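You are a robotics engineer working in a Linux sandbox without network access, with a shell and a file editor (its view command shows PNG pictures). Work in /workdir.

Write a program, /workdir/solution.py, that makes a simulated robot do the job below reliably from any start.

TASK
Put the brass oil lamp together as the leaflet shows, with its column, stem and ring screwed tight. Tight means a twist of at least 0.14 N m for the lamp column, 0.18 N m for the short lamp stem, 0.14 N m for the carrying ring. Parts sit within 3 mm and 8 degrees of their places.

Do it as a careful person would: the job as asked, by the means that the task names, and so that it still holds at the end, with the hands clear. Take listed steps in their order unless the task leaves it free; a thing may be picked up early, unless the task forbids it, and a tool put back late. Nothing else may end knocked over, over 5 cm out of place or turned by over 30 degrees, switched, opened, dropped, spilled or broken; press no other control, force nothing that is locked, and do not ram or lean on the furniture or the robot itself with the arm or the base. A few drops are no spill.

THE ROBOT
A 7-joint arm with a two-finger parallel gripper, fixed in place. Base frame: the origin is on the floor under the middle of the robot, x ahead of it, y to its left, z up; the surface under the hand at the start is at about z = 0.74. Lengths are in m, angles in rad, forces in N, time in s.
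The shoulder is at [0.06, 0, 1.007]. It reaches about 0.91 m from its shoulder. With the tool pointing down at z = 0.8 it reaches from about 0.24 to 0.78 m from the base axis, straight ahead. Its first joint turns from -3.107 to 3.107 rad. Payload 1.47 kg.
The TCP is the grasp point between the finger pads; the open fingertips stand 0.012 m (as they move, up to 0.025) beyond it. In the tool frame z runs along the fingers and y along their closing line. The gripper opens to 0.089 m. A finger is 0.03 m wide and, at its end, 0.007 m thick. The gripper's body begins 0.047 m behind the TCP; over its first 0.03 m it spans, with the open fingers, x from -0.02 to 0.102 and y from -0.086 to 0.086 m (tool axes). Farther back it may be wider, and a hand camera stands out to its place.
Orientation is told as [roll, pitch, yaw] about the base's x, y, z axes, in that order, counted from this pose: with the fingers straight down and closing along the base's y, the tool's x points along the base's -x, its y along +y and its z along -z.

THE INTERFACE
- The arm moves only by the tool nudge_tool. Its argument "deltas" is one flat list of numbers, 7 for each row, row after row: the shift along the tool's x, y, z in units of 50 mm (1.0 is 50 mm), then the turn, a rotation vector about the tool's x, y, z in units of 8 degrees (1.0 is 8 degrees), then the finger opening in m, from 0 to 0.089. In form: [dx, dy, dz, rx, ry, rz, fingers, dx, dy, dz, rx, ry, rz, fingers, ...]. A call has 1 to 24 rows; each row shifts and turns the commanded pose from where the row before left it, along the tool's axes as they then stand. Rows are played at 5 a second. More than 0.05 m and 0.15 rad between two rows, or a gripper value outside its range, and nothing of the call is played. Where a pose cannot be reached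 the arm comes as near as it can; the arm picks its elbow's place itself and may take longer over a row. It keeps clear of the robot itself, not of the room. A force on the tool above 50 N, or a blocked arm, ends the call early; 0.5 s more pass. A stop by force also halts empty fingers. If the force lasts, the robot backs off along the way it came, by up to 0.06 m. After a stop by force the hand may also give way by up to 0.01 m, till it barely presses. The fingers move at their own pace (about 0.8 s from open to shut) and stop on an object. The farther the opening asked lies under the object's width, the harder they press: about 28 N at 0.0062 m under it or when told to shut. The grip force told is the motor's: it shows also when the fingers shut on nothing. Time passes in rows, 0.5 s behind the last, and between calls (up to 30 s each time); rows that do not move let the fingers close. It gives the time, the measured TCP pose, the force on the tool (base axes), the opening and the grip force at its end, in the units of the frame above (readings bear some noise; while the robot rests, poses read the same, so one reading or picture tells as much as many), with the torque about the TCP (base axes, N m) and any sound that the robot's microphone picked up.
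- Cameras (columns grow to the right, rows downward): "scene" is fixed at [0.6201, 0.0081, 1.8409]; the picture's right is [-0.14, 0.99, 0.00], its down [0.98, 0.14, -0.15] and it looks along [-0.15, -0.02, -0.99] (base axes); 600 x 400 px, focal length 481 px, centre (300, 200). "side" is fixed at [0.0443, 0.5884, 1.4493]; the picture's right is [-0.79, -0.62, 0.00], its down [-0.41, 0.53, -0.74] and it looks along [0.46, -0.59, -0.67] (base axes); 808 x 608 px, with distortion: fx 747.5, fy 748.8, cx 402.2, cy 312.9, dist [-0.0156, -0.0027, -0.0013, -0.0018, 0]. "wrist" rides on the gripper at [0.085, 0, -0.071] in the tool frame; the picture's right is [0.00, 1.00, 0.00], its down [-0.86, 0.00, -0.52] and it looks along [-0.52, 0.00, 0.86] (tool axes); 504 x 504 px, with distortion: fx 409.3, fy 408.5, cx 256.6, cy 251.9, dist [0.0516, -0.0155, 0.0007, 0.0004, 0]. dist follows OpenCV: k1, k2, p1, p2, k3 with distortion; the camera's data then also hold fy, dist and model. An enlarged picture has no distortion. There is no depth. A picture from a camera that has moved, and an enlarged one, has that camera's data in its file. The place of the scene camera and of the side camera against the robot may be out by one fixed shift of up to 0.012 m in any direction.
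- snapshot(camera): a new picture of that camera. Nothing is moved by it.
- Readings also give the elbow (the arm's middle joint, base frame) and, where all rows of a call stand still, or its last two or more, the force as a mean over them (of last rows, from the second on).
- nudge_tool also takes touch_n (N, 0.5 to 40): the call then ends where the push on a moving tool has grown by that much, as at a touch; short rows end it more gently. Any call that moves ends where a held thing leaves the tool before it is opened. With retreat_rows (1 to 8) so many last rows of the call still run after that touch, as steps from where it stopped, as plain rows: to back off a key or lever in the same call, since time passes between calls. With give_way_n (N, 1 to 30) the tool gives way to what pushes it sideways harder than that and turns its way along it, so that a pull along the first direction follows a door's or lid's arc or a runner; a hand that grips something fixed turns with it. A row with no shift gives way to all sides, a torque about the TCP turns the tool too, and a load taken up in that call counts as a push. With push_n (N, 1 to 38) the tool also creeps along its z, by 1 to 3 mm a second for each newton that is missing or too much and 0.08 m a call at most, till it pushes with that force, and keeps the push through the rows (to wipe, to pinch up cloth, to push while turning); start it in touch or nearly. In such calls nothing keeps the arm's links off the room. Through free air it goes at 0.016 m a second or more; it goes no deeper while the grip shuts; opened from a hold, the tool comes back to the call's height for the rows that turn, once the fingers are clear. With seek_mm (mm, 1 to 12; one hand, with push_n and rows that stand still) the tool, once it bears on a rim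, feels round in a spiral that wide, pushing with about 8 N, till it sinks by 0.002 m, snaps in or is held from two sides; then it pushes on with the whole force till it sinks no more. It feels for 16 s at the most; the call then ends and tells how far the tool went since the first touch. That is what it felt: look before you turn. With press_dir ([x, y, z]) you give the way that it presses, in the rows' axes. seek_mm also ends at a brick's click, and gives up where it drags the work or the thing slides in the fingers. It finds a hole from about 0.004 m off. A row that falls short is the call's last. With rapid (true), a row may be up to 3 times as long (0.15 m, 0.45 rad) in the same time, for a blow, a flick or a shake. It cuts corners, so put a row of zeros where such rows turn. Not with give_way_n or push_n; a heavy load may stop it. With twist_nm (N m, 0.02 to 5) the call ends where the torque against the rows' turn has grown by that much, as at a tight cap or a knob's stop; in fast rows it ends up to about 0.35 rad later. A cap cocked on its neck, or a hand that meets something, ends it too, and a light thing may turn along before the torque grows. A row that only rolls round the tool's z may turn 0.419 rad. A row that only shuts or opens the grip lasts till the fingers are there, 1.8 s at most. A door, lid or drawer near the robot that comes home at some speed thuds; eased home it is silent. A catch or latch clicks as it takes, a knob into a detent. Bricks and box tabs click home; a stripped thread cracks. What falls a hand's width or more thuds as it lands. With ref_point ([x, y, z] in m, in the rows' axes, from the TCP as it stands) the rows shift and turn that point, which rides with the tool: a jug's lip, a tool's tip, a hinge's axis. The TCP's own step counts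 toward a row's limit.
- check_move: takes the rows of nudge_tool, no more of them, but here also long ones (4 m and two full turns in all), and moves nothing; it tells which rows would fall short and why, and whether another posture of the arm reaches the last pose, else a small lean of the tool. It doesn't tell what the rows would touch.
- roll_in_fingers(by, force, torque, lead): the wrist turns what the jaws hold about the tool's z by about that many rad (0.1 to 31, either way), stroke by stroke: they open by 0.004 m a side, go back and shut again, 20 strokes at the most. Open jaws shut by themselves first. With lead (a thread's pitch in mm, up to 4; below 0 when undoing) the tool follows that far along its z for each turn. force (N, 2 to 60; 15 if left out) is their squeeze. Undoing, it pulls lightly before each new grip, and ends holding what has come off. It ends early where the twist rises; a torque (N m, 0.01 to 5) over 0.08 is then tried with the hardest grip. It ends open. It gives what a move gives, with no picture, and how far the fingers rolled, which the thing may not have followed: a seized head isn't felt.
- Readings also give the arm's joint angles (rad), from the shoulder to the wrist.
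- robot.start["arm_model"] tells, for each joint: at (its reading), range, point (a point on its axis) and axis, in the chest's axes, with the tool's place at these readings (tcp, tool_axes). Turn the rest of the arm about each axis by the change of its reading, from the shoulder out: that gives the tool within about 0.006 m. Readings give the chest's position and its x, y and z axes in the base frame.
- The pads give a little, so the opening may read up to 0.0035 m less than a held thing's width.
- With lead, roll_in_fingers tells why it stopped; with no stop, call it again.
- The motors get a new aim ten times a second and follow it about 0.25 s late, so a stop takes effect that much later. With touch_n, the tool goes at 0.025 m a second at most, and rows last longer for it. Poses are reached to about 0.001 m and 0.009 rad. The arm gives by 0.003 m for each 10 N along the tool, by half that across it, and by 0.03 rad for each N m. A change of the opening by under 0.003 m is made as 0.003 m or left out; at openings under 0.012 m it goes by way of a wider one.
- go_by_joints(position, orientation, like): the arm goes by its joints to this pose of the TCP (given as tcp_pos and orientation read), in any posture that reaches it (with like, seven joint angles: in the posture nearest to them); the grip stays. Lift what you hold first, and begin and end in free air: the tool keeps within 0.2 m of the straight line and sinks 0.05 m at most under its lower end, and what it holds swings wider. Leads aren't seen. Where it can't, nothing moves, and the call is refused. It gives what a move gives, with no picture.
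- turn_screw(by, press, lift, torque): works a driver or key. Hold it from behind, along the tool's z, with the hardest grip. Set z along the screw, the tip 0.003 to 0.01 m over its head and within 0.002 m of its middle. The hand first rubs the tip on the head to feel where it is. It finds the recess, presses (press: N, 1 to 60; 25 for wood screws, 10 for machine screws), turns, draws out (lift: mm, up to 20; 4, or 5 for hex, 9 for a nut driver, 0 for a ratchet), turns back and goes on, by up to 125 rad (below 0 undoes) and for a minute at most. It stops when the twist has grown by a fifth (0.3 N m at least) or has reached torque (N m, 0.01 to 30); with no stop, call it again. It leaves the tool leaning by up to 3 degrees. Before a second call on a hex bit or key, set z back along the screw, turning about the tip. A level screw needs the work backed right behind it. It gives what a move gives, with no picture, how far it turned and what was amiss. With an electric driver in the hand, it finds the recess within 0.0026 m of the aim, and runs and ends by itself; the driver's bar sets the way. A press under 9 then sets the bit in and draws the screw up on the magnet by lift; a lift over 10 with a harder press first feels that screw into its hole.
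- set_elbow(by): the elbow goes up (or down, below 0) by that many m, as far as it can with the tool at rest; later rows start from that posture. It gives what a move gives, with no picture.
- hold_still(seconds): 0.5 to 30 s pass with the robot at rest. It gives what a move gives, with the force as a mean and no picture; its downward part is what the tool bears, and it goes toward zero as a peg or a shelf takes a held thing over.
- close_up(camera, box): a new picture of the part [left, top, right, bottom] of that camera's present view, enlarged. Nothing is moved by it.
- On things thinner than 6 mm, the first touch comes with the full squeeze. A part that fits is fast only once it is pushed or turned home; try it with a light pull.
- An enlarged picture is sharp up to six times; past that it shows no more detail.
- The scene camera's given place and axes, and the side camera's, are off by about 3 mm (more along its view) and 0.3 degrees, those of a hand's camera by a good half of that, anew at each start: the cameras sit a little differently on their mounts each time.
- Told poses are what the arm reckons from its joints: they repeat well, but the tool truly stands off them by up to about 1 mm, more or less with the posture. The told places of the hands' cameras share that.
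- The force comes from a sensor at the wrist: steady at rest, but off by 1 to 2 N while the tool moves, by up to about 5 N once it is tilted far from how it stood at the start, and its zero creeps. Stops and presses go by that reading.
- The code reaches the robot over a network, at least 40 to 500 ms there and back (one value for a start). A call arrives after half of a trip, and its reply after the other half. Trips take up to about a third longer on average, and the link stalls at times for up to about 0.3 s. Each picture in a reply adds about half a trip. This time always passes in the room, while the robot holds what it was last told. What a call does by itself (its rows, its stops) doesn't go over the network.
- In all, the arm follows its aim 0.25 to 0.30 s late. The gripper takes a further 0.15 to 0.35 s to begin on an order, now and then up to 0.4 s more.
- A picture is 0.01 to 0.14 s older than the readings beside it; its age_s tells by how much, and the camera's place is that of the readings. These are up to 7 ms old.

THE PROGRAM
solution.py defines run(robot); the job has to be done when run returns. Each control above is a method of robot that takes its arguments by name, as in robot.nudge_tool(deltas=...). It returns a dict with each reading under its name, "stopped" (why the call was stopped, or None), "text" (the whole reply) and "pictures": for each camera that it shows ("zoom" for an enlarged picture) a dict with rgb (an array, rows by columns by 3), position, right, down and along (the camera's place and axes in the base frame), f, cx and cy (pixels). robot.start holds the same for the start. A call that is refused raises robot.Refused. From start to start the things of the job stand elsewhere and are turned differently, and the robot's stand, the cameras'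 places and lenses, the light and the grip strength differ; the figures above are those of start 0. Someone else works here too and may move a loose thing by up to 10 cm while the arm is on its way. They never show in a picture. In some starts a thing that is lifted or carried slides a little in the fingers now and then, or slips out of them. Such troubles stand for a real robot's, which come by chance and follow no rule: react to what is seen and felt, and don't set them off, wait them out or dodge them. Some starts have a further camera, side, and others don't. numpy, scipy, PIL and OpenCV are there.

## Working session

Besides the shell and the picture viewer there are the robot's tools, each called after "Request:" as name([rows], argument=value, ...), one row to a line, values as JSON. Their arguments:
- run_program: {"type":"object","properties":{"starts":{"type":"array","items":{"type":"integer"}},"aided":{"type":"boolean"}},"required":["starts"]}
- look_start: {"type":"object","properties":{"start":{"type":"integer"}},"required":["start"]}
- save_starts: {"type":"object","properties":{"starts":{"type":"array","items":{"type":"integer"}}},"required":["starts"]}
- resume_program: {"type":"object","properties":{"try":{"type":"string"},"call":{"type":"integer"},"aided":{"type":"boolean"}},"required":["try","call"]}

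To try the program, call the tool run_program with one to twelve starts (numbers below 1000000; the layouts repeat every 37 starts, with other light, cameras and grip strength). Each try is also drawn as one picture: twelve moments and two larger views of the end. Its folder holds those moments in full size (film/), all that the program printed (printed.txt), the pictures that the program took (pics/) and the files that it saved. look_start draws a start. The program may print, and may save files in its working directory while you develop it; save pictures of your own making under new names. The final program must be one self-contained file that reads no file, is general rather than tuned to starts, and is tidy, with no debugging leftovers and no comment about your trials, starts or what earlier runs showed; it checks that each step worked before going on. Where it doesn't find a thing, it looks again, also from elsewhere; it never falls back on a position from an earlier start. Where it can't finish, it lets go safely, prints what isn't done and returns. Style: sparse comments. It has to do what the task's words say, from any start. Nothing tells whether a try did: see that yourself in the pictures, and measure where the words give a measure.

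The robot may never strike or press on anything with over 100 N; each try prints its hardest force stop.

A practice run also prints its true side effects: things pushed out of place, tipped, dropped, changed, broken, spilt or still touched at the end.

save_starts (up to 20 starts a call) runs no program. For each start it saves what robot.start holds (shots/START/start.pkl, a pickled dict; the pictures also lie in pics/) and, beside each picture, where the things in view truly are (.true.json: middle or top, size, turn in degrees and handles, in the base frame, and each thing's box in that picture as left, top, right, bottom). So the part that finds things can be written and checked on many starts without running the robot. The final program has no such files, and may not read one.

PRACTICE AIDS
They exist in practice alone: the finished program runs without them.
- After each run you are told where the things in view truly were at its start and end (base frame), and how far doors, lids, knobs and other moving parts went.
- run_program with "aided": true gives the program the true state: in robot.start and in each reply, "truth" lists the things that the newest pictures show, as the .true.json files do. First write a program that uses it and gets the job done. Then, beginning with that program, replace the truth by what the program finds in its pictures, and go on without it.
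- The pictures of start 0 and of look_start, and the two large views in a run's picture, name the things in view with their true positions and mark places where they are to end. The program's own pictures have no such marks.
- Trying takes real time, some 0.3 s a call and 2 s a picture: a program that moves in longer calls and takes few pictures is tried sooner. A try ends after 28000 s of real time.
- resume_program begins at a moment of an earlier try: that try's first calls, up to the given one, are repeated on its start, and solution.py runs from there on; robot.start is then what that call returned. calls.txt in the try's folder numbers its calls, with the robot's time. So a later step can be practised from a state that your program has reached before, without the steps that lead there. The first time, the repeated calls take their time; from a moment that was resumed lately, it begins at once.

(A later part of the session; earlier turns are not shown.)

```bash
cd /workdir; cat src/a_geom.py
```

```text
"""Assembles the brass oil lamp: finds the parts, fits them in the leaflet's order and screws them tight."""
import contextlib
import itertools

import cv2
import numpy as np
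from scipy.optimize import linear_sum_assignment
from scipy.spatial import ConvexHull, cKDTree
from scipy.spatial.transform import Rotation

MM = 0.001
DEG = np.pi / 180
TABLE = 0.74
X, Y, Z = np.eye(3)
DOWN = np.diag([-1.0, 1.0, -1.0, 1.0])
inverse = np.linalg.inv


class Setback(Exception):
    """A step did not work."""


class Missing(Setback):
    """A part is nowhere on the table."""


# ---------------------------------------------------------------- poses

def unit(v):
    v = np.asarray(v, float)
    return v / (np.linalg.norm(v, axis=-1, keepdims=True) + 1e-12)


def pose(R=np.eye(3), p=(0, 0, 0)):
    T = np.eye(4)
    T[:3, :3], T[:3, 3] = R, p
    return T


def shift(p):
    return pose(p=p)


def turn(v):
    return pose(cv2.Rodrigues(np.asarray(v, float))[0])


def rotvec(T):
    return Rotation.from_matrix(T[..., :3, :3]).as_rotvec()


def apply(T, points):
    return np.asarray(points) @ T[:3, :3].T + T[:3, 3]


def frame(z, x_hint, p):
    z = unit(z)
    x = unit(x_hint - np.dot(x_hint, z) * z)
    return pose(np.c_[x, np.cross(z, x), z], p)


def about(point, motion):
    return shift(point) @ motion @ shift(-np.asarray(point))


def heading(v):
    return np.arctan2(v[1], v[0])


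def level(angle):
    return np.array([np.cos(angle), np.sin(angle), 0.0])


def slanted(lean, angle):
    """The direction that leans so far from straight down, toward this heading."""
    return np.sin(lean) * level(angle) - np.cos(lean) * Z


def swung(a, b):
    """The least turn that takes direction a to b."""
    axis = np.cross(a, b)
    return turn(unit(axis) * np.arctan2(np.linalg.norm(axis), a @ b))


def wrap(angle, period=2 * np.pi):
    return (angle + period / 2) % period - period / 2


def circle(n):
    return np.arange(n) * 2 * np.pi / n


# ---------------------------------------------------------------- shapes

class Shape:
    """Convex pieces for masks, rays and clearance, and edge samples for fitting. Built in mm."""

    def __init__(self, colour='brass', step=1.0, grain=3.0):
        self.colour, self.step, self.grain = colour, step, grain
        self.pieces, self.samples = [], []

    def edge(self, at, points, tangent, face_a, face_b, sharp):
        R = at[:3, :3].T
        vectors = [np.broadcast_to(v, points.shape) @ R for v in (tangent, face_a, face_b)]
        self.samples.append(np.c_[apply(at, points) * MM, np.hstack(vectors), np.full(len(points), sharp)])

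    def stations(self, a, b):
        n = max(1, int(np.linalg.norm(b - a) / self.step))
        return a + (np.arange(n)[:, None] + 0.5) / n * (b - a)

    def lathe(self, profile, at=np.eye(4), creases=True, solid=True):
        """A body of revolution; the profile (r, z) runs with the solid on its left."""
        def swept(v, angles):
            return np.c_[v[0] * np.cos(angles), v[0] * np.sin(angles), np.full(len(angles), v[1])]

        profile = np.array(profile, float)
        runs = unit(np.diff(profile, axis=0))
        faces = runs[:, ::-1] * [1, -1]
        for i, (a, b) in enumerate(zip(profile, profile[1:])):
            if i:
                angles = circle(int(2 * np.pi * a[0] / self.step) + 4)
                bend = np.arcsin(np.clip(runs[i] @ -faces[i - 1], -1, 1))
                sharp = np.sign(bend) * (1 + (creases and abs(bend) > 0.6))
                self.edge(at, swept(a, angles), swept((1, 0), angles + np.pi / 2),
                          swept(faces[i - 1], angles), swept(faces[i], angles), sharp)
            if b[1] != a[1]:
                angles, half = circle(48), np.pi / 48
                for p in self.stations(a, b):
                    self.edge(at, swept(p, angles), swept(runs[i], angles),
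                              swept(faces[i], angles - half), swept(faces[i], angles + half), 1)
            if solid and b[1] > a[1]:
                angles = circle(12 if max(a[0], b[0]) < 10 else 24)
                self.pieces.append(apply(at, np.r_[swept(a, angles), swept(b, angles)]) * MM)
        return self

    def rod(self, a, b, radius):
        a, b = np.array(a, float), np.array(b, float)
        at = frame(b - a, unit([1, 2, 3]), a)
        return self.lathe([(radius, 0), (radius, np.linalg.norm(b - a))], at)

    def prism(self, outline, low, high, at=np.eye(4), hole=False):
        """An outline (x, y), counter-clockwise, drawn out along z; a hole only has its top rim."""
        corners = np.c_[outline, np.zeros(len(outline))]
        runs = unit(np.roll(corners, -1, 0) - corners)
        faces = np.cross(runs, Z) * (-1 if hole else 1)
        for i, a in enumerate(corners):
            along = self.stations(a, corners[(i + 1) % len(corners)])
            self.edge(at, along + high * Z, runs[i], faces[i], Z, 2)
            if not hole:
                self.edge(at, along + low * Z, runs[i], faces[i], -Z, 2)
                self.edge(at, self.stations(a + low * Z, a + high * Z), Z, faces[i - 1], faces[i], 2)
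        if not hole:
            self.pieces.append(apply(at, np.r_[corners + low * Z, corners + high * Z]) * MM)
        return self

    def box(self, xs, ys, zs, at=np.eye(4), hole=False):
        return self.prism([(xs[0], ys[0]), (xs[1], ys[0]), (xs[1], ys[1]), (xs[0], ys[1])], *zs, at, hole)

    def done(self):
        hulls = [ConvexHull(piece) for piece in self.pieces]
        planes = [np.unique(hull.equations.round(6), axis=0) for hull in hulls]
        self.planes = np.vstack(planes)
        self.firsts = np.cumsum([0] + [len(p) for p in planes[:-1]])
        self.corners = np.vstack(self.pieces)
        self.centre = (self.corners.min(0) + self.corners.max(0)) / 2
        self.radius = np.linalg.norm(self.corners - self.centre, axis=1).max()
        self.samples = np.vstack(self.samples)
        self.samples = np.random.default_rng(0).permutation(self.samples[self.depth(self.samples[:, :3]) < 0.2 * MM])
        points = [self.corners]
        for a, b, c in np.vstack([hull.points[hull.simplices] for hull in hulls]):
            n = int(max(map(np.linalg.norm, (b - a, c - a, c - b))) / (self.grain * MM)) + 1
            i, j = np.tril_indices(n + 1)
            points.append(a + np.outer(i - j, b - a) / n + np.outer(j, c - a) / n)
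        points = np.vstack(points)
        points = points[np.unique(np.round(points / (self.grain * MM)), axis=0, return_index=True)[1]]
        self.points = points[self.depth(points) < 1.0 * MM]
        return self

    def depth(self, points):
        """How deep points lie inside the shape."""
        gaps = points @ self.planes[:, :3].T + self.planes[:, 3]
        return -np.maximum.reduceat(gaps, self.firsts, axis=1).min(1)

    def hides(self, points, eye):
        gaps = points @ self.planes[:, :3].T + self.planes[:, 3] + 0.15 * MM
        slopes = (eye - points) @ self.planes[:, :3].T + 1e-12
        crossings = -gaps / slopes
        enter = np.maximum.reduceat(np.where(slopes < 0, crossings, 0), self.firsts, axis=1)
        leave = np.minimum.reduceat(np.where(slopes > 0, crossings, 1), self.firsts, axis=1)
        return (np.maximum(enter, 0) < np.minimum(leave, 1)).any(1)

    def outline(self, eye):
        """Edge samples facing the eye: points, normals across the line of sight, and which are silhouette."""
        s = self.samples
        sight = eye - s[:, :3]
        a, b = (sight * s[:, 6:9]).sum(1) > 0, (sight * s[:, 9:12]).sum(1) > 0
        rim = (a != b) & (s[:, 12] > 0)
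        keep = rim | (a & b & (abs(s[:, 12]) == 2))
        s, sight, rim = s[keep], unit(sight[keep]), rim[keep]
        across = np.cross(s[:, 3:6], sight)
        keep = np.linalg.norm(across, axis=1) > 0.35
        across = unit(across) * np.sign((across * (s[:, 6:9] + s[:, 9:12])).sum(1))[:, None]
        return s[keep, :3], across[keep], rim[keep]


UPRIGHT = turn(90 * DEG * X)
CUPS = [shift(78 * MM * level(angle)) for angle in circle(4) + 45 * DEG]
SLOTS = [turn(angle * Z) @ shift(66 * MM * X) @ turn(90 * DEG * Z) for angle in circle(2)]


def font_shape():
    s = Shape().lathe([(0, 0), (14, 0), (27, 5), (37, 14.5), (40, 21), (40, 34.3), (36.9, 34.3), (36.9, 30)])
    s.lathe([(8, 12), (8, 34.3), (4.4, 34.3), (4.4, 30)])
    for cup in CUPS:
        u = unit(cup[:3, 3])
        s.rod(34 * u + 12.5 * Z, 58 * u + 9.5 * Z, 6).rod(58 * u + 9.5 * Z, 78 * u + 14 * Z, 6)
        s.lathe([(5.8, 15.3), (8.5, 21.5), (8.5, 36.3), (5.4, 36.3), (5.4, 30)], shift(78 * u))
    for at in (np.eye(4), turn(np.pi * Z)):
        s.box((38, 60), (-4, 4), (19, 22), at).box((60.1, 71.9), (-9.4, 9.4), (15, 36.2), at)
        s.box((63, 69), (-6.5, 6.5), (15, 36.2), at, hole=True)
    s.done()
    reach = np.linalg.norm(s.points[:, :2], axis=1)
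    s.points[(reach > 8.1 * MM) & (reach < 36 * MM) & (s.points[:, 2] > 24 * MM), 2] = 24 * MM  # room in the bowl
    return s


def ring_shape():
    s = Shape().lathe([(4.3, 3), (4.3, 0), (10.9, 0), (10.9, 15), (6.8, 20), (0, 20)])
    at = shift(42 * Z) @ UPRIGHT
    section = [(19.8 + 3.8 * np.cos(a), 3.8 * np.sin(a)) for a in np.arange(18) * np.pi / 8]
    s.lathe(section, at, creases=False, solid=False)
    for angle in circle(24):
        ends = [r * level(angle + side) + z * Z for side in (0, np.pi / 12) for r, z in section[:16:2]]
        s.pieces.append(apply(at, ends) * MM)
    return s.done()


def shade_shape():
    half = [(6.4, 30.5), (19, 39), (27, 54), (28, 86), (14, 87)]
    s = Shape(grain=2.0).box((-5.6, 5.6), (-2.7, 2.7), (0, 36))
    return s.prism(half + [(0, 95)] + [(-x, z) for x, z in half[::-1]], -0.9, 0.9, UPRIGHT).done()


def block_shape(length, width, height, pegs=()):
    s = Shape('wood', 4.0, 5.0).box((-length / 2, length / 2), (-width / 2, width / 2), (0, height))
    for x in pegs:
        s.rod((x, 0, height), (x, 0, 23), 3.5)
    return s.done()


def leaflet_shape():
    """Its origin is the middle of its front edge, and x points behind it."""
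    s = Shape('paper', 10.0, 10.0).box((0, 3), (-210, 210), (0, 297), turn(27 * DEG * Y) @ shift(1.5 * Z))
    return s.box((10, 193), (-210, 210), (0, 3)).done()


SHAPES = {
    'foot': Shape(step=2.0, grain=5.0).lathe(
        [(0, 0), (74, 0), (74, 5.1), (50, 14), (26, 22), (18, 25.4), (18, 32.1), (3.9, 32.1), (3.9, 43), (2.9, 44),
         (0, 44)]).done(),
    'column': Shape().lathe(
        [(4.3, 3), (4.3, 0), (14.8, 0), (14.8, 15), (10.6, 18), (16.3, 26), (17.3, 32), (13.8, 42), (9.8, 50),
         (15.9, 55), (15.9, 60), (3.8, 60), (3.8, 124.6), (2.8, 125.6), (0, 125.6)]).done(),
    'font': font_shape(),
    'lid': Shape().lathe(
        [(0, 0), (36, 0), (41, 1.5), (41, 2.4), (12, 8.3), (12, 19.3), (11, 20.3), (4.4, 20.3), (4.4, 17)]).done(),
    'stem': Shape().lathe(
        [(4.3, 3), (4.3, 0), (12.35, 0), (12.35, 15), (8.8, 18), (13.35, 26), (11.8, 33), (7.8, 42), (10.9, 46),
         (10.9, 50.1), (3.7, 50.1), (3.7, 61), (2.7, 62), (0, 62)]).done(),
    'ring': ring_shape(),
    'wick holder': Shape('small brass', 0.6, 2.0).lathe(
        [(0, 0), (2.9, 0), (3.9, 1), (3.9, 12), (7.5, 12), (7.5, 24), (3.2, 26.3), (3.2, 35), (2.3, 37),
         (0, 37)]).done(),
    'shade': shade_shape(),
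    'shade block': block_shape(140, 50, 22),
    'peg board': block_shape(220, 60, 12, (-75, 0, 75)),
    'wick block': block_shape(170, 44, 19),
    'leaflet': leaflet_shape(),
}
ROUND = ('foot', 'column', 'lid', 'stem', 'wick holder')


class Thing:
    def __init__(self, kind, T):
        self.kind, self.shape, self.T = kind, SHAPES[kind], T
        self.fitted = self.tight = self.checked = False

    @property
    def centre(self):
        return apply(self.T, self.shape.centre)

    @property
    def points(self):
        return apply(self.T, self.shape.points)

    @property
    def upright(self):
        return self.T[2, 2] > 0.95

    @property
    def rolls(self):
        return self.kind in ROUND and not self.upright

    @property
    def flat(self):
        return self.kind == 'shade' and abs(self.T[2, 1]) > 0.99 and self.centre[2] < TABLE + 4 * MM

    @property
    def aloft(self):
        return self.centre[2] > TABLE + 0.08


# ---------------------------------------------------------------- the hand's shape

def fingertip(width):
    """How far the fingertips stand beyond the TCP at this opening."""
    return np.interp(width / MM, [0, 15, 30, 50, 70, 89], [24, 25, 24.5, 22.5, 18.5, 12]) * MM


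def hand_boxes(width):
    """The hand as boxes (x, y and z limits) in the tool frame; the first four are the fingers."""
    h, t = width / MM / 2, fingertip(width) / MM
    finger = [(-15, 15, h, h + 7, t - 40, t), (-9, 9, h, h + 13, t - 45, t - 9),
              (-14, 14, h + 2, h + 18, t - 60, t - 40), (-8, 8, h, h + 32, t - 75, t - 55),
              (-8, 8, h, h + 52, t - 100, t - 64)]
    boxes = [box for a, b, c, d, e, f in finger for box in ((a, b, c, d, e, f), (a, b, -d, -c, e, f))]
    boxes += [(-27, 27, -52, 52, -90, -46), (-40, 40, -53, 53, -180, -80), (-59, -30, -20, 20, -121, -78),
              (71, 111, -16, 16, -102, -61), (30, 82, -12, 12, -132, -83), (-44, 44, -56, 44, -290, -180)]
    return np.array(boxes, float).reshape(-1, 3, 2) * MM


BOX_CORNERS = np.array(list(itertools.product((0, 1), repeat=3)))


def box_corners(boxes):
    return boxes[:, np.arange(3), BOX_CORNERS]


def box_distance(boxes, points, limit=0.03):
    """The least distance of any point from any box, up to a limit; below zero inside one."""
    points = np.ascontiguousarray(points.T)
    for group in (boxes[:10], boxes[10:]):
        if len(group):
            inside = (points > group[..., 0].min(0)[:, None] - limit) & (points < group[..., 1].max(0)[:, None] + limit)
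            near = points[:, inside[0] & inside[1] & inside[2]]
            out = np.array([np.maximum(group[:, k, :1] - near[k], near[k] - group[:, k, 1:]) for k in range(3)])
            most = out.max(0)
            close = most < limit
            distances = np.linalg.norm(np.maximum(out[:, close], 0), axis=0) + np.minimum(most[close], 0)
            limit = distances.min(initial=limit)
    return limit
```

```bash
cd /workdir; grep -n "" runs/087_start417/trace.txt | sed -n '/c36[0-9]/,/c53[0-9]/p' | cut -c1-330 | head -120
```

```text
183: 553.1 c363 track 0.8857 [ 1.059  0.209 -0.   ] 
184: 553.1 c363 font turned 0.9016 -0.06045 0 
185: 553.1 c363 ring turned 0.9671 -0.1618 0 
186: 553.1 c363 sits wick holder 0.9511 [-1.115 -0.383 -0.366] [-0.098  0.21  -0.004] #61
187: 553.1 c363 -- 
188: 555.8 c366 locate wick holder 0.9227 [ 0.648 -0.049  0.759] 0.0155 #62
189: 555.8 c366 plan wick holder 2.106 13 
190: 559.6 c369 pick wick holder 0.9635 [ 0.346 -0.133  0.708] lean 0.3851 [0.    0.008] 0.015 [-0.08   0.555 -0.009  1.693  0.014  0.895 -1.925] #63
191: 565.1 c372 shut 0.0147 28.2 [0.6 0.2 0. ] [ 0.117  0.455 -0.086] 
192: 566.9 c374 hold wick holder 0.9329 0.9329 [-0.382  0.212  0.493] [ 0.05  -0.188  0.001] 0.0147 #64
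193: 566.9 c374 -- 
194: 575.7 c380 hold wick holder 0.9382 0.9382 [-0.221  0.016  0.282] [-0.01   0.108  0.   ] 0.0147 #65
195: 577.5 c383 hold wick holder 0.9429 0.9429 [-0.134 -0.006  0.173] [0.016 0.135 0.   ] 0.0147 #66
196: 577.5 c383 target 0.9366 [ 0.56  -0.05   0.154] [0.184 0.327 0.045] [-0.312 -0.586  0.007  2.714  0.003  1.012 -1.861] #67
197: 584.4 c386 sink False -0.4213 [0.  0.2 2.6] [-0.05  0.04  0.  ] [ 0.896 -0.353] 
198: 588.7 c389 -- 
199: 594.0 c390 SOUND time_s: 594.0
200:tcp_pos: [0.3223, -0.0767, 1.2471]
201:orientation: [0.834, -0.892, -1.599]
202:ft_force: [0.4, 0.3, -0.2]
203:wrist_torque: [-0.05, -0.01, -0.07]
204:grip_width: 0.0297
205:grip_force: 0.0
206:joint angles: [0.258, -0.764, 0.185, 2.19, 2.246, -1.173, 1.745]
207:elbow: [-0.1031, -0.0329, 1.254]
208:chest position: [-0.0001, 0.0001, 1.0071]
209:chest axes: [[1.0, 0.0, 0.0], [0.0, 1.0, 0.0], [0.0, 0.0, 1.0]]
210:heard: thud 
211: 594.0 c390 NOTE posture [ 0.258 -0.764  0.185  2.19   2.246 -1.173  1.745] [ 0.202 -1.305  0.044  2.573 -0.835  1.124 -1.655] 
212: 601.9 c396 track 0.9114 [ 1.386 -0.456 -0.   ] 
213: 601.9 c396 font turned 0.8649 1.749 0 
214: 601.9 c396 ring turned 1 -0.1184 0 
215: 601.9 c396 sits wick holder 0.3958 [-0.262 -1.949 -0.541] [ 1.065 -2.458 -0.021] #68
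216: 609.9 c400 track 0.7823 [ 0.918 -0.28   0.   ] 
217: 609.9 c400 font turned 0.8681 0.1264 0 
218: 609.9 c400 ring turned 0.9474 1.199 0 
219: 609.9 c400 sits wick holder 0.3709 [-1.08  2.31  0.03] [ 0.535 -0.065 -0.002] #69
220: 609.9 c400 NOTE astray wick holder 0.4698 [-0.003  0.006  0.015] [23.902  1.458  2.012] #70
221: 609.9 c400 SETBACK the wick holder does not sit in its place 
222: 609.9 c400 -- 
223: 614.4 c402 doubtful [('wick holder', 0.83, array([ 0.499, -0.204,  0.748]))] #71
224: 614.4 c403 locate wick holder 0.9353 [ 0.646 -0.147  0.759] 0.02324 #72
225: 614.4 c403 plan wick holder 2.158 13 
226: 619.0 c406 pick wick holder 0.9264 [0.081 0.049 0.045] lean 0.2704 [0.    0.008] 0.015 [-0.237  0.599 -0.012  1.623  0.012  0.92   2.101] #73
227: 624.6 c409 shut 0.0144 27.7 [0.7 0.2 0.4] [-0.149  0.137 -0.474] 
228: 626.5 c411 hold wick holder 0.944 0.944 [-0.168  0.225  0.185] [-0.038  0.096 -0.   ] 0.0144 #74
229: 626.5 c411 -- 
230: 632.5 c417 hold wick holder 0.9625 0.9625 [-0.061 -0.044  0.105] [0.045 0.151 0.001] 0.0144 #75
231: 634.4 c420 hold wick holder 0.9602 0.9602 [-0.079  0.032  0.086] [-0.035  0.081  0.   ] 0.0144 #76
232: 634.4 c420 target 0.8373 [ 0.644 -0.246 -0.164] [-0.018  0.206 -0.092] [-0.332 -0.571  0.016  2.705  0.014  1.007  1.925] #77
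233: 636.4 c421 SOUND ntation: [0.0, -0.003, 0.89]
234:ft_force: [0.7, 0.0, -0.2]
235:wrist_torque: [-0.01, 0.11, 0.01]
236:grip_width: 0.0144
237:grip_force: 28.5
238:joint angles: [-0.333, -0.553, 0.016, 2.724, 0.014, 0.97, 1.925]
239:elbow: [-0.0431, 0.0361, 1.2841]
240:joints allow a turn about the tool's z of: [2.094, -5.934]
241:chest position: [-0.0001, 0.0001, 1.0071]
242:chest axes: [[1.0, 0.0, 0.0], [0.0, 1.0, 0.0], [0.0, 0.0, 1.0]]
243:heard: thud 
244: 640.9 c423 stopped: stopped in row 13: the force on the tool changed by as much as was asked; the commanded po [0.6 0.2 0.4] [-0.04  0.07  0.01] 
245: 640.9 c423 sink True -0.1376 [0.6 0.2 0.4] [-0.04  0.07  0.01] [-0.014  0.275] 
246: 645.3 c426 -- 
247: 649.1 c431 track 0.7961 [ 1.289 -0.586  0.   ] 
248: 649.1 c431 font turned 0.8262 0.02978 0 
249: 649.1 c431 ring turned 0.9846 0.174 0 
250: 649.1 c431 sits wick holder 0.9612 [-0.65   0.425  0.135] [ 0.22  -0.191 -0.001] #78
251: 649.1 c431 -- 
252: 652.0 c434 locate wick holder 0.9323 [ 0.499 -0.204  0.748] 90.24 #79
253: 652.0 c434 plan wick holder inf 0 
254: 652.0 c434 plan wick holder inf 0 
255: 652.0 c434 plan wick holder inf 0 
256: 652.0 c434 SETBACK the wick holder cannot be taken where it lies 
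257: 652.0 c434 -- 
258: 657.2 c437 locate wick holder 0.9327 [ 0.5   -0.204  0.748] 90.28 #80
259: 657.2 c437 plan wick holder inf 0 
260: 657.2 c437 plan wick holder inf 0 
261: 657.2 c437 plan wick holder inf 0 
262: 657.2 c437 SETBACK the wick holder cannot be taken where it lies 
263: 657.2 c437 -- 
264: 662.5 c440 locate wick holder 0.965 [ 0.499 -0.204  0.748] 90.23 #81
265: 662.5 c440 plan wick holder inf 0 
266: 662.5 c440 plan wick holder inf 0 
267: 662.5 c440 plan wick holder 10.96 19 
268: 670.6 c443 pick wick holder 0.9038 [-0.143 -0.107 -0.135] lean 19.9 [-0.014  0.001] 0.015 [-0.262  0.522 -0.073  1.761 -0.215  1.131  0.941] #82
269: 676.0 c446 shut 0.0144 27.1 [0.3 0.2 0.4] [-0.239  0.459  0.117] 
270: 677.8 c448 hold wick holder 0.9471 0.9471 [-0.324  0.011  0.113] [-0.002  0.156  0.041] 0.0144 #83
271: 677.8 c448 -- 
272: 686.0 c453 hold wick holder 0.9591 0.9591 [-0.163 -0.024  0.138] [-0.004 -0.021  0.115] 0.0144 #84
273: 687.9 c456 hold wick holder 0.9832 0.9832 [-0.099  0.003  0.101] [-0.004 -0.122  0.03 ] 0.0144 #85
274: 687.9 c456 target 0.8911 [ 0.94  -0.84  -0.424] [-0.144 -0.061  0.063] [ 0.787  0.522 -0.073  2.068 -0.663  2.005  2.777] #86
275: 694.2 c459 stopped: stopped in row 13: the force on the tool changed by as much as was asked; the commanded po [0.4 0.2 0.3] [-0.05 -0.02 -0.02] 
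276: 694.2 c459 sink True 0.1908 [0.4 0.2 0.3] [-0.05 -0.02 -0.02] [-0.057 -0.077] 
277: 698.4 c462 -- 
278: 699.9 c465 track 0.9142 [ 1.263 -0.867 -0.   ] 
279: 699.9 c465 font turned 0.9607 -0.01614 0 
280: 699.9 c465 ring turned 0.9679 1.287 0 
281: 699.9 c465 sits wick holder 0.9695 [-0.333 -0.359 -0.013] [-0.015 -0.074  0.   ] #87
282: 699.9 c465 -- 
283: 704.7 c469 locate shade 0.9867 [ 0.45  -0.227  0.793] 0.04597 #88
284: 704.7 c469 plan shade 0.4017 0 
285: 710.2 c472 pick shade 0.9578 [ 0.013 -0.224  0.166] lean 0.1453 [0.    0.014] 0.056 [-0.513  0.051 -0.016  2.246  0.002  0.845 -0.161] #89
286: 716.1 c475 shut 0.0555 27.7 [0.7 0.1 0.1] [ 0.526 -0.595  1.403] 
287: 718.0 c477 hold shade 0.9964 0.9964 [-0.002  0.039 -0.524] [ 0.251 -0.253  0.038] 0.0555 #90
288: 718.0 c477 -- 
289: 721.6 c481 hold shade 0.9752 0.9752 [-0.029  0.002  0.154] [ 0.043  0.15  -0.05 ] 0.0555 #91
290: 723.4 c484 hold shade 0.9773 0.9773 [-0.06   0.01   0.097] [ 0.099 -0.053  0.007] 0.0555 #92
291: 723.4 c484 target 0.8929 [ 0.622 -0.294 -0.259] [-0.223  0.095 -0.149] [-0.312 -0.405  0.009  2.442 -0.005  1.11   1.337] #93
292: 729.4 c487 sink False 3.033 [ 0.6  0.1 -0.7] [-0.03  0.08  0.  ] [-0.681  0.038] 
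293: 731.4 c488 stopped: stopped in row 6: the force on the tool changed by as much as was asked; the commanded pos [0.1 0.4 0.3] [-0.06  0.04  0.01] 
294: 731.4 c488 sink True 0.4331 [0.1 0.4 0.3] [-0.06  0.04  0.01] [-0.281 -0.062] 
295: 732.9 c490 NOTE tipped 0.9917 -0.05733 #94
296: 736.9 c493 -- 
297: 738.3 c496 track 0.8001 [ 1.242 -0.022 -0.   ] 
298: 738.3 c496 font turned 0.8583 -0.1084 0 
299: 738.3 c496 ring turned 0.9372 -0.1687 0 
300: 738.3 c496 sits shade 0.9336 [-0.195  0.086 -0.644] [0.012 0.102 0.26 ] #95
301: 738.3 c496 -- 
302: 741.9 c499 locate shade 0.9784 [ 0.417 -0.311  0.793] 0.03458 #96
```

```bash
cd /workdir; sed -n '383,432p' runs/087_start417/calls.txt | cut -c1-420; ls runs/087_start417/dbg | sed -n 30,120p
```

```text
383 577.8 s close_up
384 579.3 s nudge_tool
385 580.4 s nudge_tool
386 584.4 s nudge_tool
387 586.0 s nudge_tool
388 586.9 s nudge_tool
389 588.7 s nudge_tool
390 594.0 s go_by_joints
391 597.0 s go_by_joints
392 600.0 s go_by_joints
393 600.9 s go_by_joints
394 601.9 s go_by_joints
395 602.0 s close_up
396 602.2 s close_up
397 608.3 s go_by_joints
398 609.9 s go_by_joints
399 610.0 s close_up
400 610.2 s close_up
401 614.4 s go_by_joints
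402 614.5 s close_up
403 614.8 s close_up
404 617.4 s nudge_tool
405 619.0 s go_by_joints
406 619.1 s close_up
407 620.1 s nudge_tool
408 623.0 s nudge_tool
409 624.6 s nudge_tool
410 626.5 s nudge_tool
411 626.6 s close_up
412 628.3 s go_by_joints
413 629.4 s go_by_joints
414 630.3 s go_by_joints
415 632.5 s go_by_joints
416 632.7 s close_up
417 632.8 s close_up
418 634.4 s nudge_tool
419 634.5 s close_up
420 634.7 s close_up
421 636.4 s nudge_tool
422 637.5 s nudge_tool
423 640.9 s nudge_tool
424 642.5 s nudge_tool
425 643.5 s nudge_tool
426 645.3 s nudge_tool
427 646.6 s go_by_joints
428 648.2 s go_by_joints
429 649.1 s go_by_joints
430 649.2 s close_up
431 649.4 s close_up
432 652.0 s go_by_joints
016.pkl
016_pick_font.jpg
017.pkl
017_hold_font.jpg
018.pkl
018_hold_font.jpg
019.pkl
019_hold_font.jpg
020.pkl
020_target.jpg
021.pkl
021_sits_font.jpg
022.pkl
022_doubtful.jpg
023.pkl
023_locate_lid.jpg
024.pkl
024_pick_lid.jpg
025.pkl
025_hold_lid.jpg
026.pkl
026_hold_lid.jpg
027.pkl
027_hold_lid.jpg
028.pkl
028_target.jpg
029.pkl
029_sits_lid.jpg
030.pkl
030_doubtful.jpg
031.pkl
031_locate_stem.jpg
032.pkl
032_pick_stem.jpg
033.pkl
033_hold_stem.jpg
034.pkl
034_hold_stem.jpg
035.pkl
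035_hold_stem.jpg
036.pkl
036_target.jpg
037.pkl
037_sits_stem.jpg
038.pkl
038_doubtful.jpg
039.pkl
039_locate_ring.jpg
040.pkl
040_pick_ring.jpg
041.pkl
041_hold_ring.jpg
042.pkl
042_hold_ring.jpg
043.pkl
043_hold_ring.jpg
044.pkl
044_target.jpg
045.pkl
045_sits_ring.jpg
046.pkl
046_doubtful.jpg
047.pkl
047_locate_wickholder.jpg
048.pkl
048_pick_wickholder.jpg
049.pkl
049_hold_wickholder.jpg
050.pkl
050_hold_wickholder.jpg
051.pkl
051_hold_wickholder.jpg
052.pkl
052_target.jpg
053.pkl
053_sits_wickholder.jpg
054.pkl
054_doubtful.jpg
055.pkl
055_locate_wickholder.jpg
056.pkl
056_pick_wickholder.jpg
057.pkl
057_hold_wickholder.jpg
058.pkl
058_hold_wickholder.jpg
059.pkl
059_hold_wickholder.jpg
060.pkl
060_target.jpg
061.pkl
```

```bash
cd /workdir; sed -n '302,420p' runs/087_start417/trace.txt | cut -c1-260; ls runs/087_start417/dbg | grep jpg | sed -n 58,110p | tr '\n' ' '
```

```text
 741.9 c499 locate shade 0.9784 [ 0.417 -0.311  0.793] 0.03458 #96
 741.9 c499 plan shade 0.2224 0 
 744.7 c502 pick shade 0.9775 [0.174 0.016 0.227] lean 0.1792 [0.    0.014] 0.056 [-0.681  0.119 -0.037  2.162  0.009  0.859 -0.358] #97
 750.4 c505 shut 0.0555 27.2 [0.4 0.4 0.2] [-0.644 -0.255  0.087] 
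 752.2 c507 hold shade 0.9892 0.9892 [ 0.419 -0.463 -0.424] [ 0.206 -0.13  -0.068] 0.0555 #98
 752.2 c507 -- 
 757.0 c512 hold shade 0.9794 0.9794 [-0.151 -0.049  0.247] [ 0.016 -0.006 -0.134] 0.0555 #99
 758.8 c515 hold shade 0.9815 0.9815 [-0.024  0.054  0.184] [-0.105  0.202 -0.014] 0.0555 #100
 758.8 c515 target 0.8847 [ 0.671 -0.25  -0.261] [ 0.283 -0.039 -0.07 ] [ 0.108 -0.443 -0.026  2.477 -0.016  1.094 -1.408] #101
 764.9 c518 sink False 4.075 [ 1.2  0.1 -0.8] [-0.08  0.01  0.02] [-0.015 -0.15 ] 
 766.8 c519 stopped: stopped in row 6: the force on the tool changed by as much as was asked; the commanded pos [0.5 0.2 0.7] [-0.06  0.07  0.02] 
 766.8 c519 sink True 0.3746 [0.5 0.2 0.7] [-0.06  0.07  0.02] [-0.085  0.062] 
 768.2 c521 NOTE tipped 0.9704 -3.845 #102
 773.8 c525 NOTE tipped 0.9646 0.1136 #103
 777.8 c528 -- 
 779.2 c531 track 0.814 [ 0.544 -0.181 -0.   ] 
 779.2 c531 font turned 0.86 -0.04496 0 
 779.2 c531 ring turned 0.8871 -0.6267 0 
 779.2 c531 sits shade 0.9805 [-0.107 -0.483 -0.86 ] [-0.106  0.286  0.078] #104
 779.2 c531 -- 
 781.4 c534 track 0.8487 [ 0.881 -0.278 -0.   ] 
 781.4 c534 font turned 0.8697 0.01337 0 
 781.4 c534 ring turned 0.8803 -0.5766 0 
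 781.4 c534 sits shade 0.901 [-0.302 -0.171 -1.068] [-0.166  0.396 -0.041] #105
 781.4 c534 sits shade 0.9536 [-0.092 -1.159 -0.592] [-0.019 -0.311  0.043] #106
 781.4 c534 sits ring 0.877 [-0.02   0.075 -0.178] [ 0.164 -0.193 -0.097] #107
 781.4 c534 sits wick holder 0.6935 [-2.469 -0.959 -4.355] [ 0.233 -0.412  0.007] #108
 781.4 c534 sits wick holder 0.3361 [-0.92  -0.454 -1.352] [ 0.201  0.251 -0.006] #109
 781.4 c534 sits wick holder 0.918 [-0.937 -0.341 -0.329] [-0.467 -0.292  0.001] #110
 781.4 c534 sits wick holder 0.8101 [ 0.433 -0.534  0.038] [-0.212 -1.349  0.009] #111
 788.2 c537 track 0.8781 [ 0.614 -0.077 -0.   ] 
 788.2 c537 font turned 0.8738 0.1236 0 
 788.2 c537 ring turned 0.9352 0.432 0 
 788.2 c537 sits wick holder 0.8478 [-0.66   3.747  0.742] [ 0.35  -0.083  0.005] #112
 788.2 c537 sits wick holder 0.605 [ 1.351 -2.964 -3.56 ] [ 0.158  0.25  -0.004] #113
 788.2 c537 NOTE inspect ['wick holder', 'wick holder'] 
 788.2 c537 -- 
 790.9 c540 track 0.8352 [ 1.483  0.409 -0.   ] 
 790.9 c540 font turned 0.8889 -0.1161 0 
 790.9 c540 ring turned 0.8625 2.691 0 
 790.9 c540 sits wick holder 0.2035 [-0.542  0.807 -1.253] [ 1.263  0.105 -0.021] #114
 793.9 c543 track 0.8719 [ 1.2   -0.437  0.   ] 
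 793.9 c543 font turned 0.8683 0.08584 0 
 793.9 c543 ring turned 0.9056 -2.762 0 
 793.9 c543 sits wick holder 0.3488 [-2.595 -0.796  0.815] [0.59  0.823 0.018] #115
 793.9 c543 NOTE astray wick holder 0.3449 [ 0.001 -0.004  0.002] [ -6.759 -12.635   1.455] #116
 793.9 c543 SETBACK the wick holder does not sit in its place 
 793.9 c543 -- 
 797.3 c546 track 0.8781 [ 0.965 -0.008  0.   ] 
 797.3 c546 font turned 0.8453 0.01994 0 
 797.3 c546 ring turned 0.9372 -0.09865 0 
 797.3 c546 sits wick holder 0.1677 [-0.891 -0.296 -0.187] [ 2.091  0.367 -0.024] #117
 802.1 c549 track 0.8189 [0.599 0.121 0.   ] 
 802.1 c549 font turned 0.835 0.03549 0 
 802.1 c549 ring turned 0.8985 0.07287 0 
 802.1 c549 sits wick holder 0.3007 [-0.415  0.867 -2.796] [ 0.15  -1.726 -0.008] #118
 802.1 c549 NOTE astray wick holder 0.4128 [ 0.002 -0.001 -0.01 ] [-1.545 -8.949 -3.359] #119
 802.1 c549 SETBACK the wick holder does not sit in its place 
 802.1 c549 -- 
 813.7 c560 survey; missing ['wick holder'] #120
 823.8 c563 doubtful [] #121
 823.8 c564 locate wick holder 0.9255 [0.484 0.125 0.748] 89.46 #122
 823.8 c564 plan wick holder 2.999 10 
 831.3 c567 pick wick holder 0.9689 [-0.028  0.072  0.091] lean 0.5494 [-0.008  0.007] 0.015 [ 0.342  0.171 -0.059  2.314  0.012  0.644  0.199] #123
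 836.6 c570 shut 0.0147 27.8 [0.8 0.4 0. ] [-0.272 -0.037 -0.024] 
 838.5 c572 hold wick holder 0.9697 0.9697 [0.003 0.385 0.234] [0.004 0.304 0.4  ] 0.0147 #124
 838.5 c572 -- 
 843.6 c576 hold wick holder 0.9638 0.9638 [-0.151  0.065  0.123] [ 0.001 -0.127  0.087] 0.0147 #125
 845.5 c579 hold wick holder 0.9588 0.9588 [-0.086 -0.05   0.083] [0.001 0.05  0.061] 0.0147 #126
 845.5 c579 target 0.9077 [ 0.813 -0.457 -0.074] [-0.121 -0.166  0.106] [ 0.524  0.908 -0.094  1.393 -0.672  2.236  2.592] #127
 851.5 c582 sink False -0.3602 [-0.2  0.5  2.8] [-0.1   0.07 -0.01] [-0.065  0.224] 
 855.9 c585 -- 
 857.2 c588 track 0.8365 [ 1.522 -0.336  0.   ] 
 857.2 c588 font turned 0.7934 0.1437 0 
 857.2 c588 ring turned 0.9146 0.7681 0 
 857.2 c588 sits wick holder 0.9665 [-0.272  0.101  0.119] [-0.074  0.035  0.001] #128
 857.2 c588 -- 
 867.6 c599 survey; missing ['wick holder'] #129
 875.6 c601 doubtful [('wick holder', 0.82, array([ 0.398, -0.25 ,  0.748]))] #130
 878.2 c604 locate wick holder 0.9387 [ 0.397 -0.251  0.748] 89.93 #131
 878.2 c604 plan wick holder inf 0 
 878.2 c604 plan wick holder inf 0 
 878.2 c604 plan wick holder inf 0 
 878.2 c604 SETBACK the wick holder cannot be taken where it lies 
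 878.2 c604 -- 
 883.0 c607 locate wick holder 0.9379 [ 0.397 -0.251  0.748] 89.64 #132
 883.0 c607 plan wick holder inf 0 
 883.0 c607 plan wick holder inf 0 
 883.0 c607 plan wick holder inf 0 
 883.0 c607 SETBACK the wick holder cannot be taken where it lies 
 883.0 c607 -- 
 886.9 c610 locate wick holder 0.9329 [ 0.397 -0.251  0.748] 89.79 #133
 886.9 c610 plan wick holder inf 0 
 886.9 c610 plan wick holder inf 0 
 886.9 c610 plan wick holder inf 0 
 886.9 c610 SETBACK the wick holder cannot be taken where it lies 
 886.9 c610 -- 
 891.0 c613 locate wick holder 0.945 [ 0.397 -0.251  0.748] 89.82 #134
 891.0 c613 plan wick holder inf 0 
 891.0 c613 plan wick holder inf 0 
 891.0 c613 plan wick holder inf 0 
 891.0 c613 SETBACK the wick holder cannot be taken where it lies 
 891.0 c613 -- 
 895.0 c616 locate wick holder 0.9466 [ 0.397 -0.251  0.748] 89.69 #135
 895.0 c616 plan wick holder inf 0 
 895.0 c616 plan wick holder inf 0 
 895.0 c616 plan wick holder inf 0 
 895.0 c616 SETBACK the wick holder cannot be taken where it lies 
 895.0 c616 -- 
 898.9 c619 locate wick holder 0.9447 [ 0.397 -0.251  0.748] 89.78 #136
 898.9 c619 plan wick holder inf 0 
 898.9 c619 plan wick holder inf 0 
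 901.3 c620 NOTE ways [[-0.024, -0.02, 0.103, 0.0], [-0.031, -0.005, 0.014, 0.0], [-0.031, -0.001, 0.015, 0.0], [-0.033, -0.007, 0.013, 0.0]] 
 907.6 c621 NOTE drag wick holder [ 0.398 -0.251  0.756] [-0.02   0.103  0.   ] 20.23 
 911.3 c622 stopped: stopped in row 15: the force on the tool changed by as much as was asked; the commanded po [0.5 0.1 0.7] [-0.07  0.08  0.03] 
 914.9 c623 dragged [ 0.8 -3.4  6.6] [ 0.38  -0.144  0.768] 
 916.4 c624 -- 
 922.3 c627 doubtful [('wick holder', 0.0, array([ 0.377, -0.147,  0.748]))] #137
 922.3 c627 SETBACK the wick holder cannot be made out 
058_hold_wickholder.jpg 059_hold_wickholder.jpg 060_target.jpg 061_sits_wickholder.jpg 062_locate_wickholder.jpg 063_pick_wickholder.jpg 064_hold_wickholder.jpg 065_hold_wickholder.jpg 066_hold_wickholder.jpg 067_target.jpg 068_sits_wickholder.jpg 069_sits_wickholder.jpg 070_NOTEastray_wickholder.jpg 071_doubtful.jpg 072_locate_wickholder.jpg 073_pick_wickholder.jpg 074_hold_wickholder.jpg 075_hold_wickholder.jpg 076_hold_wickholder.jpg 077_target.jpg 078_sits_wickholder.jpg 079_locate_wickholder.jpg 080_locate_wickholder.jpg 081_locate_wickholder.jpg 082_pick_wickholder.jpg 083_hold_wickholder.jpg 084_hold_wickholder.jpg 085_hold_wickholder.jpg 086_target.jpg 087_sits_wickholder.jpg 088_locate_shade.jpg 089_pick_shade.jpg 090_hold_shade.jpg 091_hold_shade.jpg 092_hold_shade.jpg 093_target.jpg 094_NOTEtipped.jpg 095_sits_shade.jpg 096_locate_shade.jpg 097_pick_shade.jpg 098_hold_shade.jpg 099_hold_shade.jpg 100_hold_shade.jpg 101_target.jpg 102_NOTEtipped.jpg 103_NOTEtipped.jpg 104_sits_shade.jpg 105_sits_shade.jpg 106_sits_shade.jpg 107_sits_ring.jpg 108_sits_wickholder.jpg 109_sits_wickholder.jpg 110_sits_wickholder.jpg 
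```

```bash
cd /workdir; python3 - <<'E'
import cv2,glob,numpy as np
fs=[glob.glob(f'runs/087_start417/dbg/{n:03d}_*.jpg')[0] for n in (61,67,68,69,71,77,78,87)]
ims=[cv2.resize(cv2.imread(f),(480,480)) for f in fs]
for im,f in zip(ims,fs): cv2.putText(im,f.split('/')[-1],(5,18),0,0.55,(0,255,255),2)
cv2.imwrite('view/a.png',np.vstack([np.hstack(ims[:4]),np.hstack(ims[4:])]))
E
```

```text
(no output)
```

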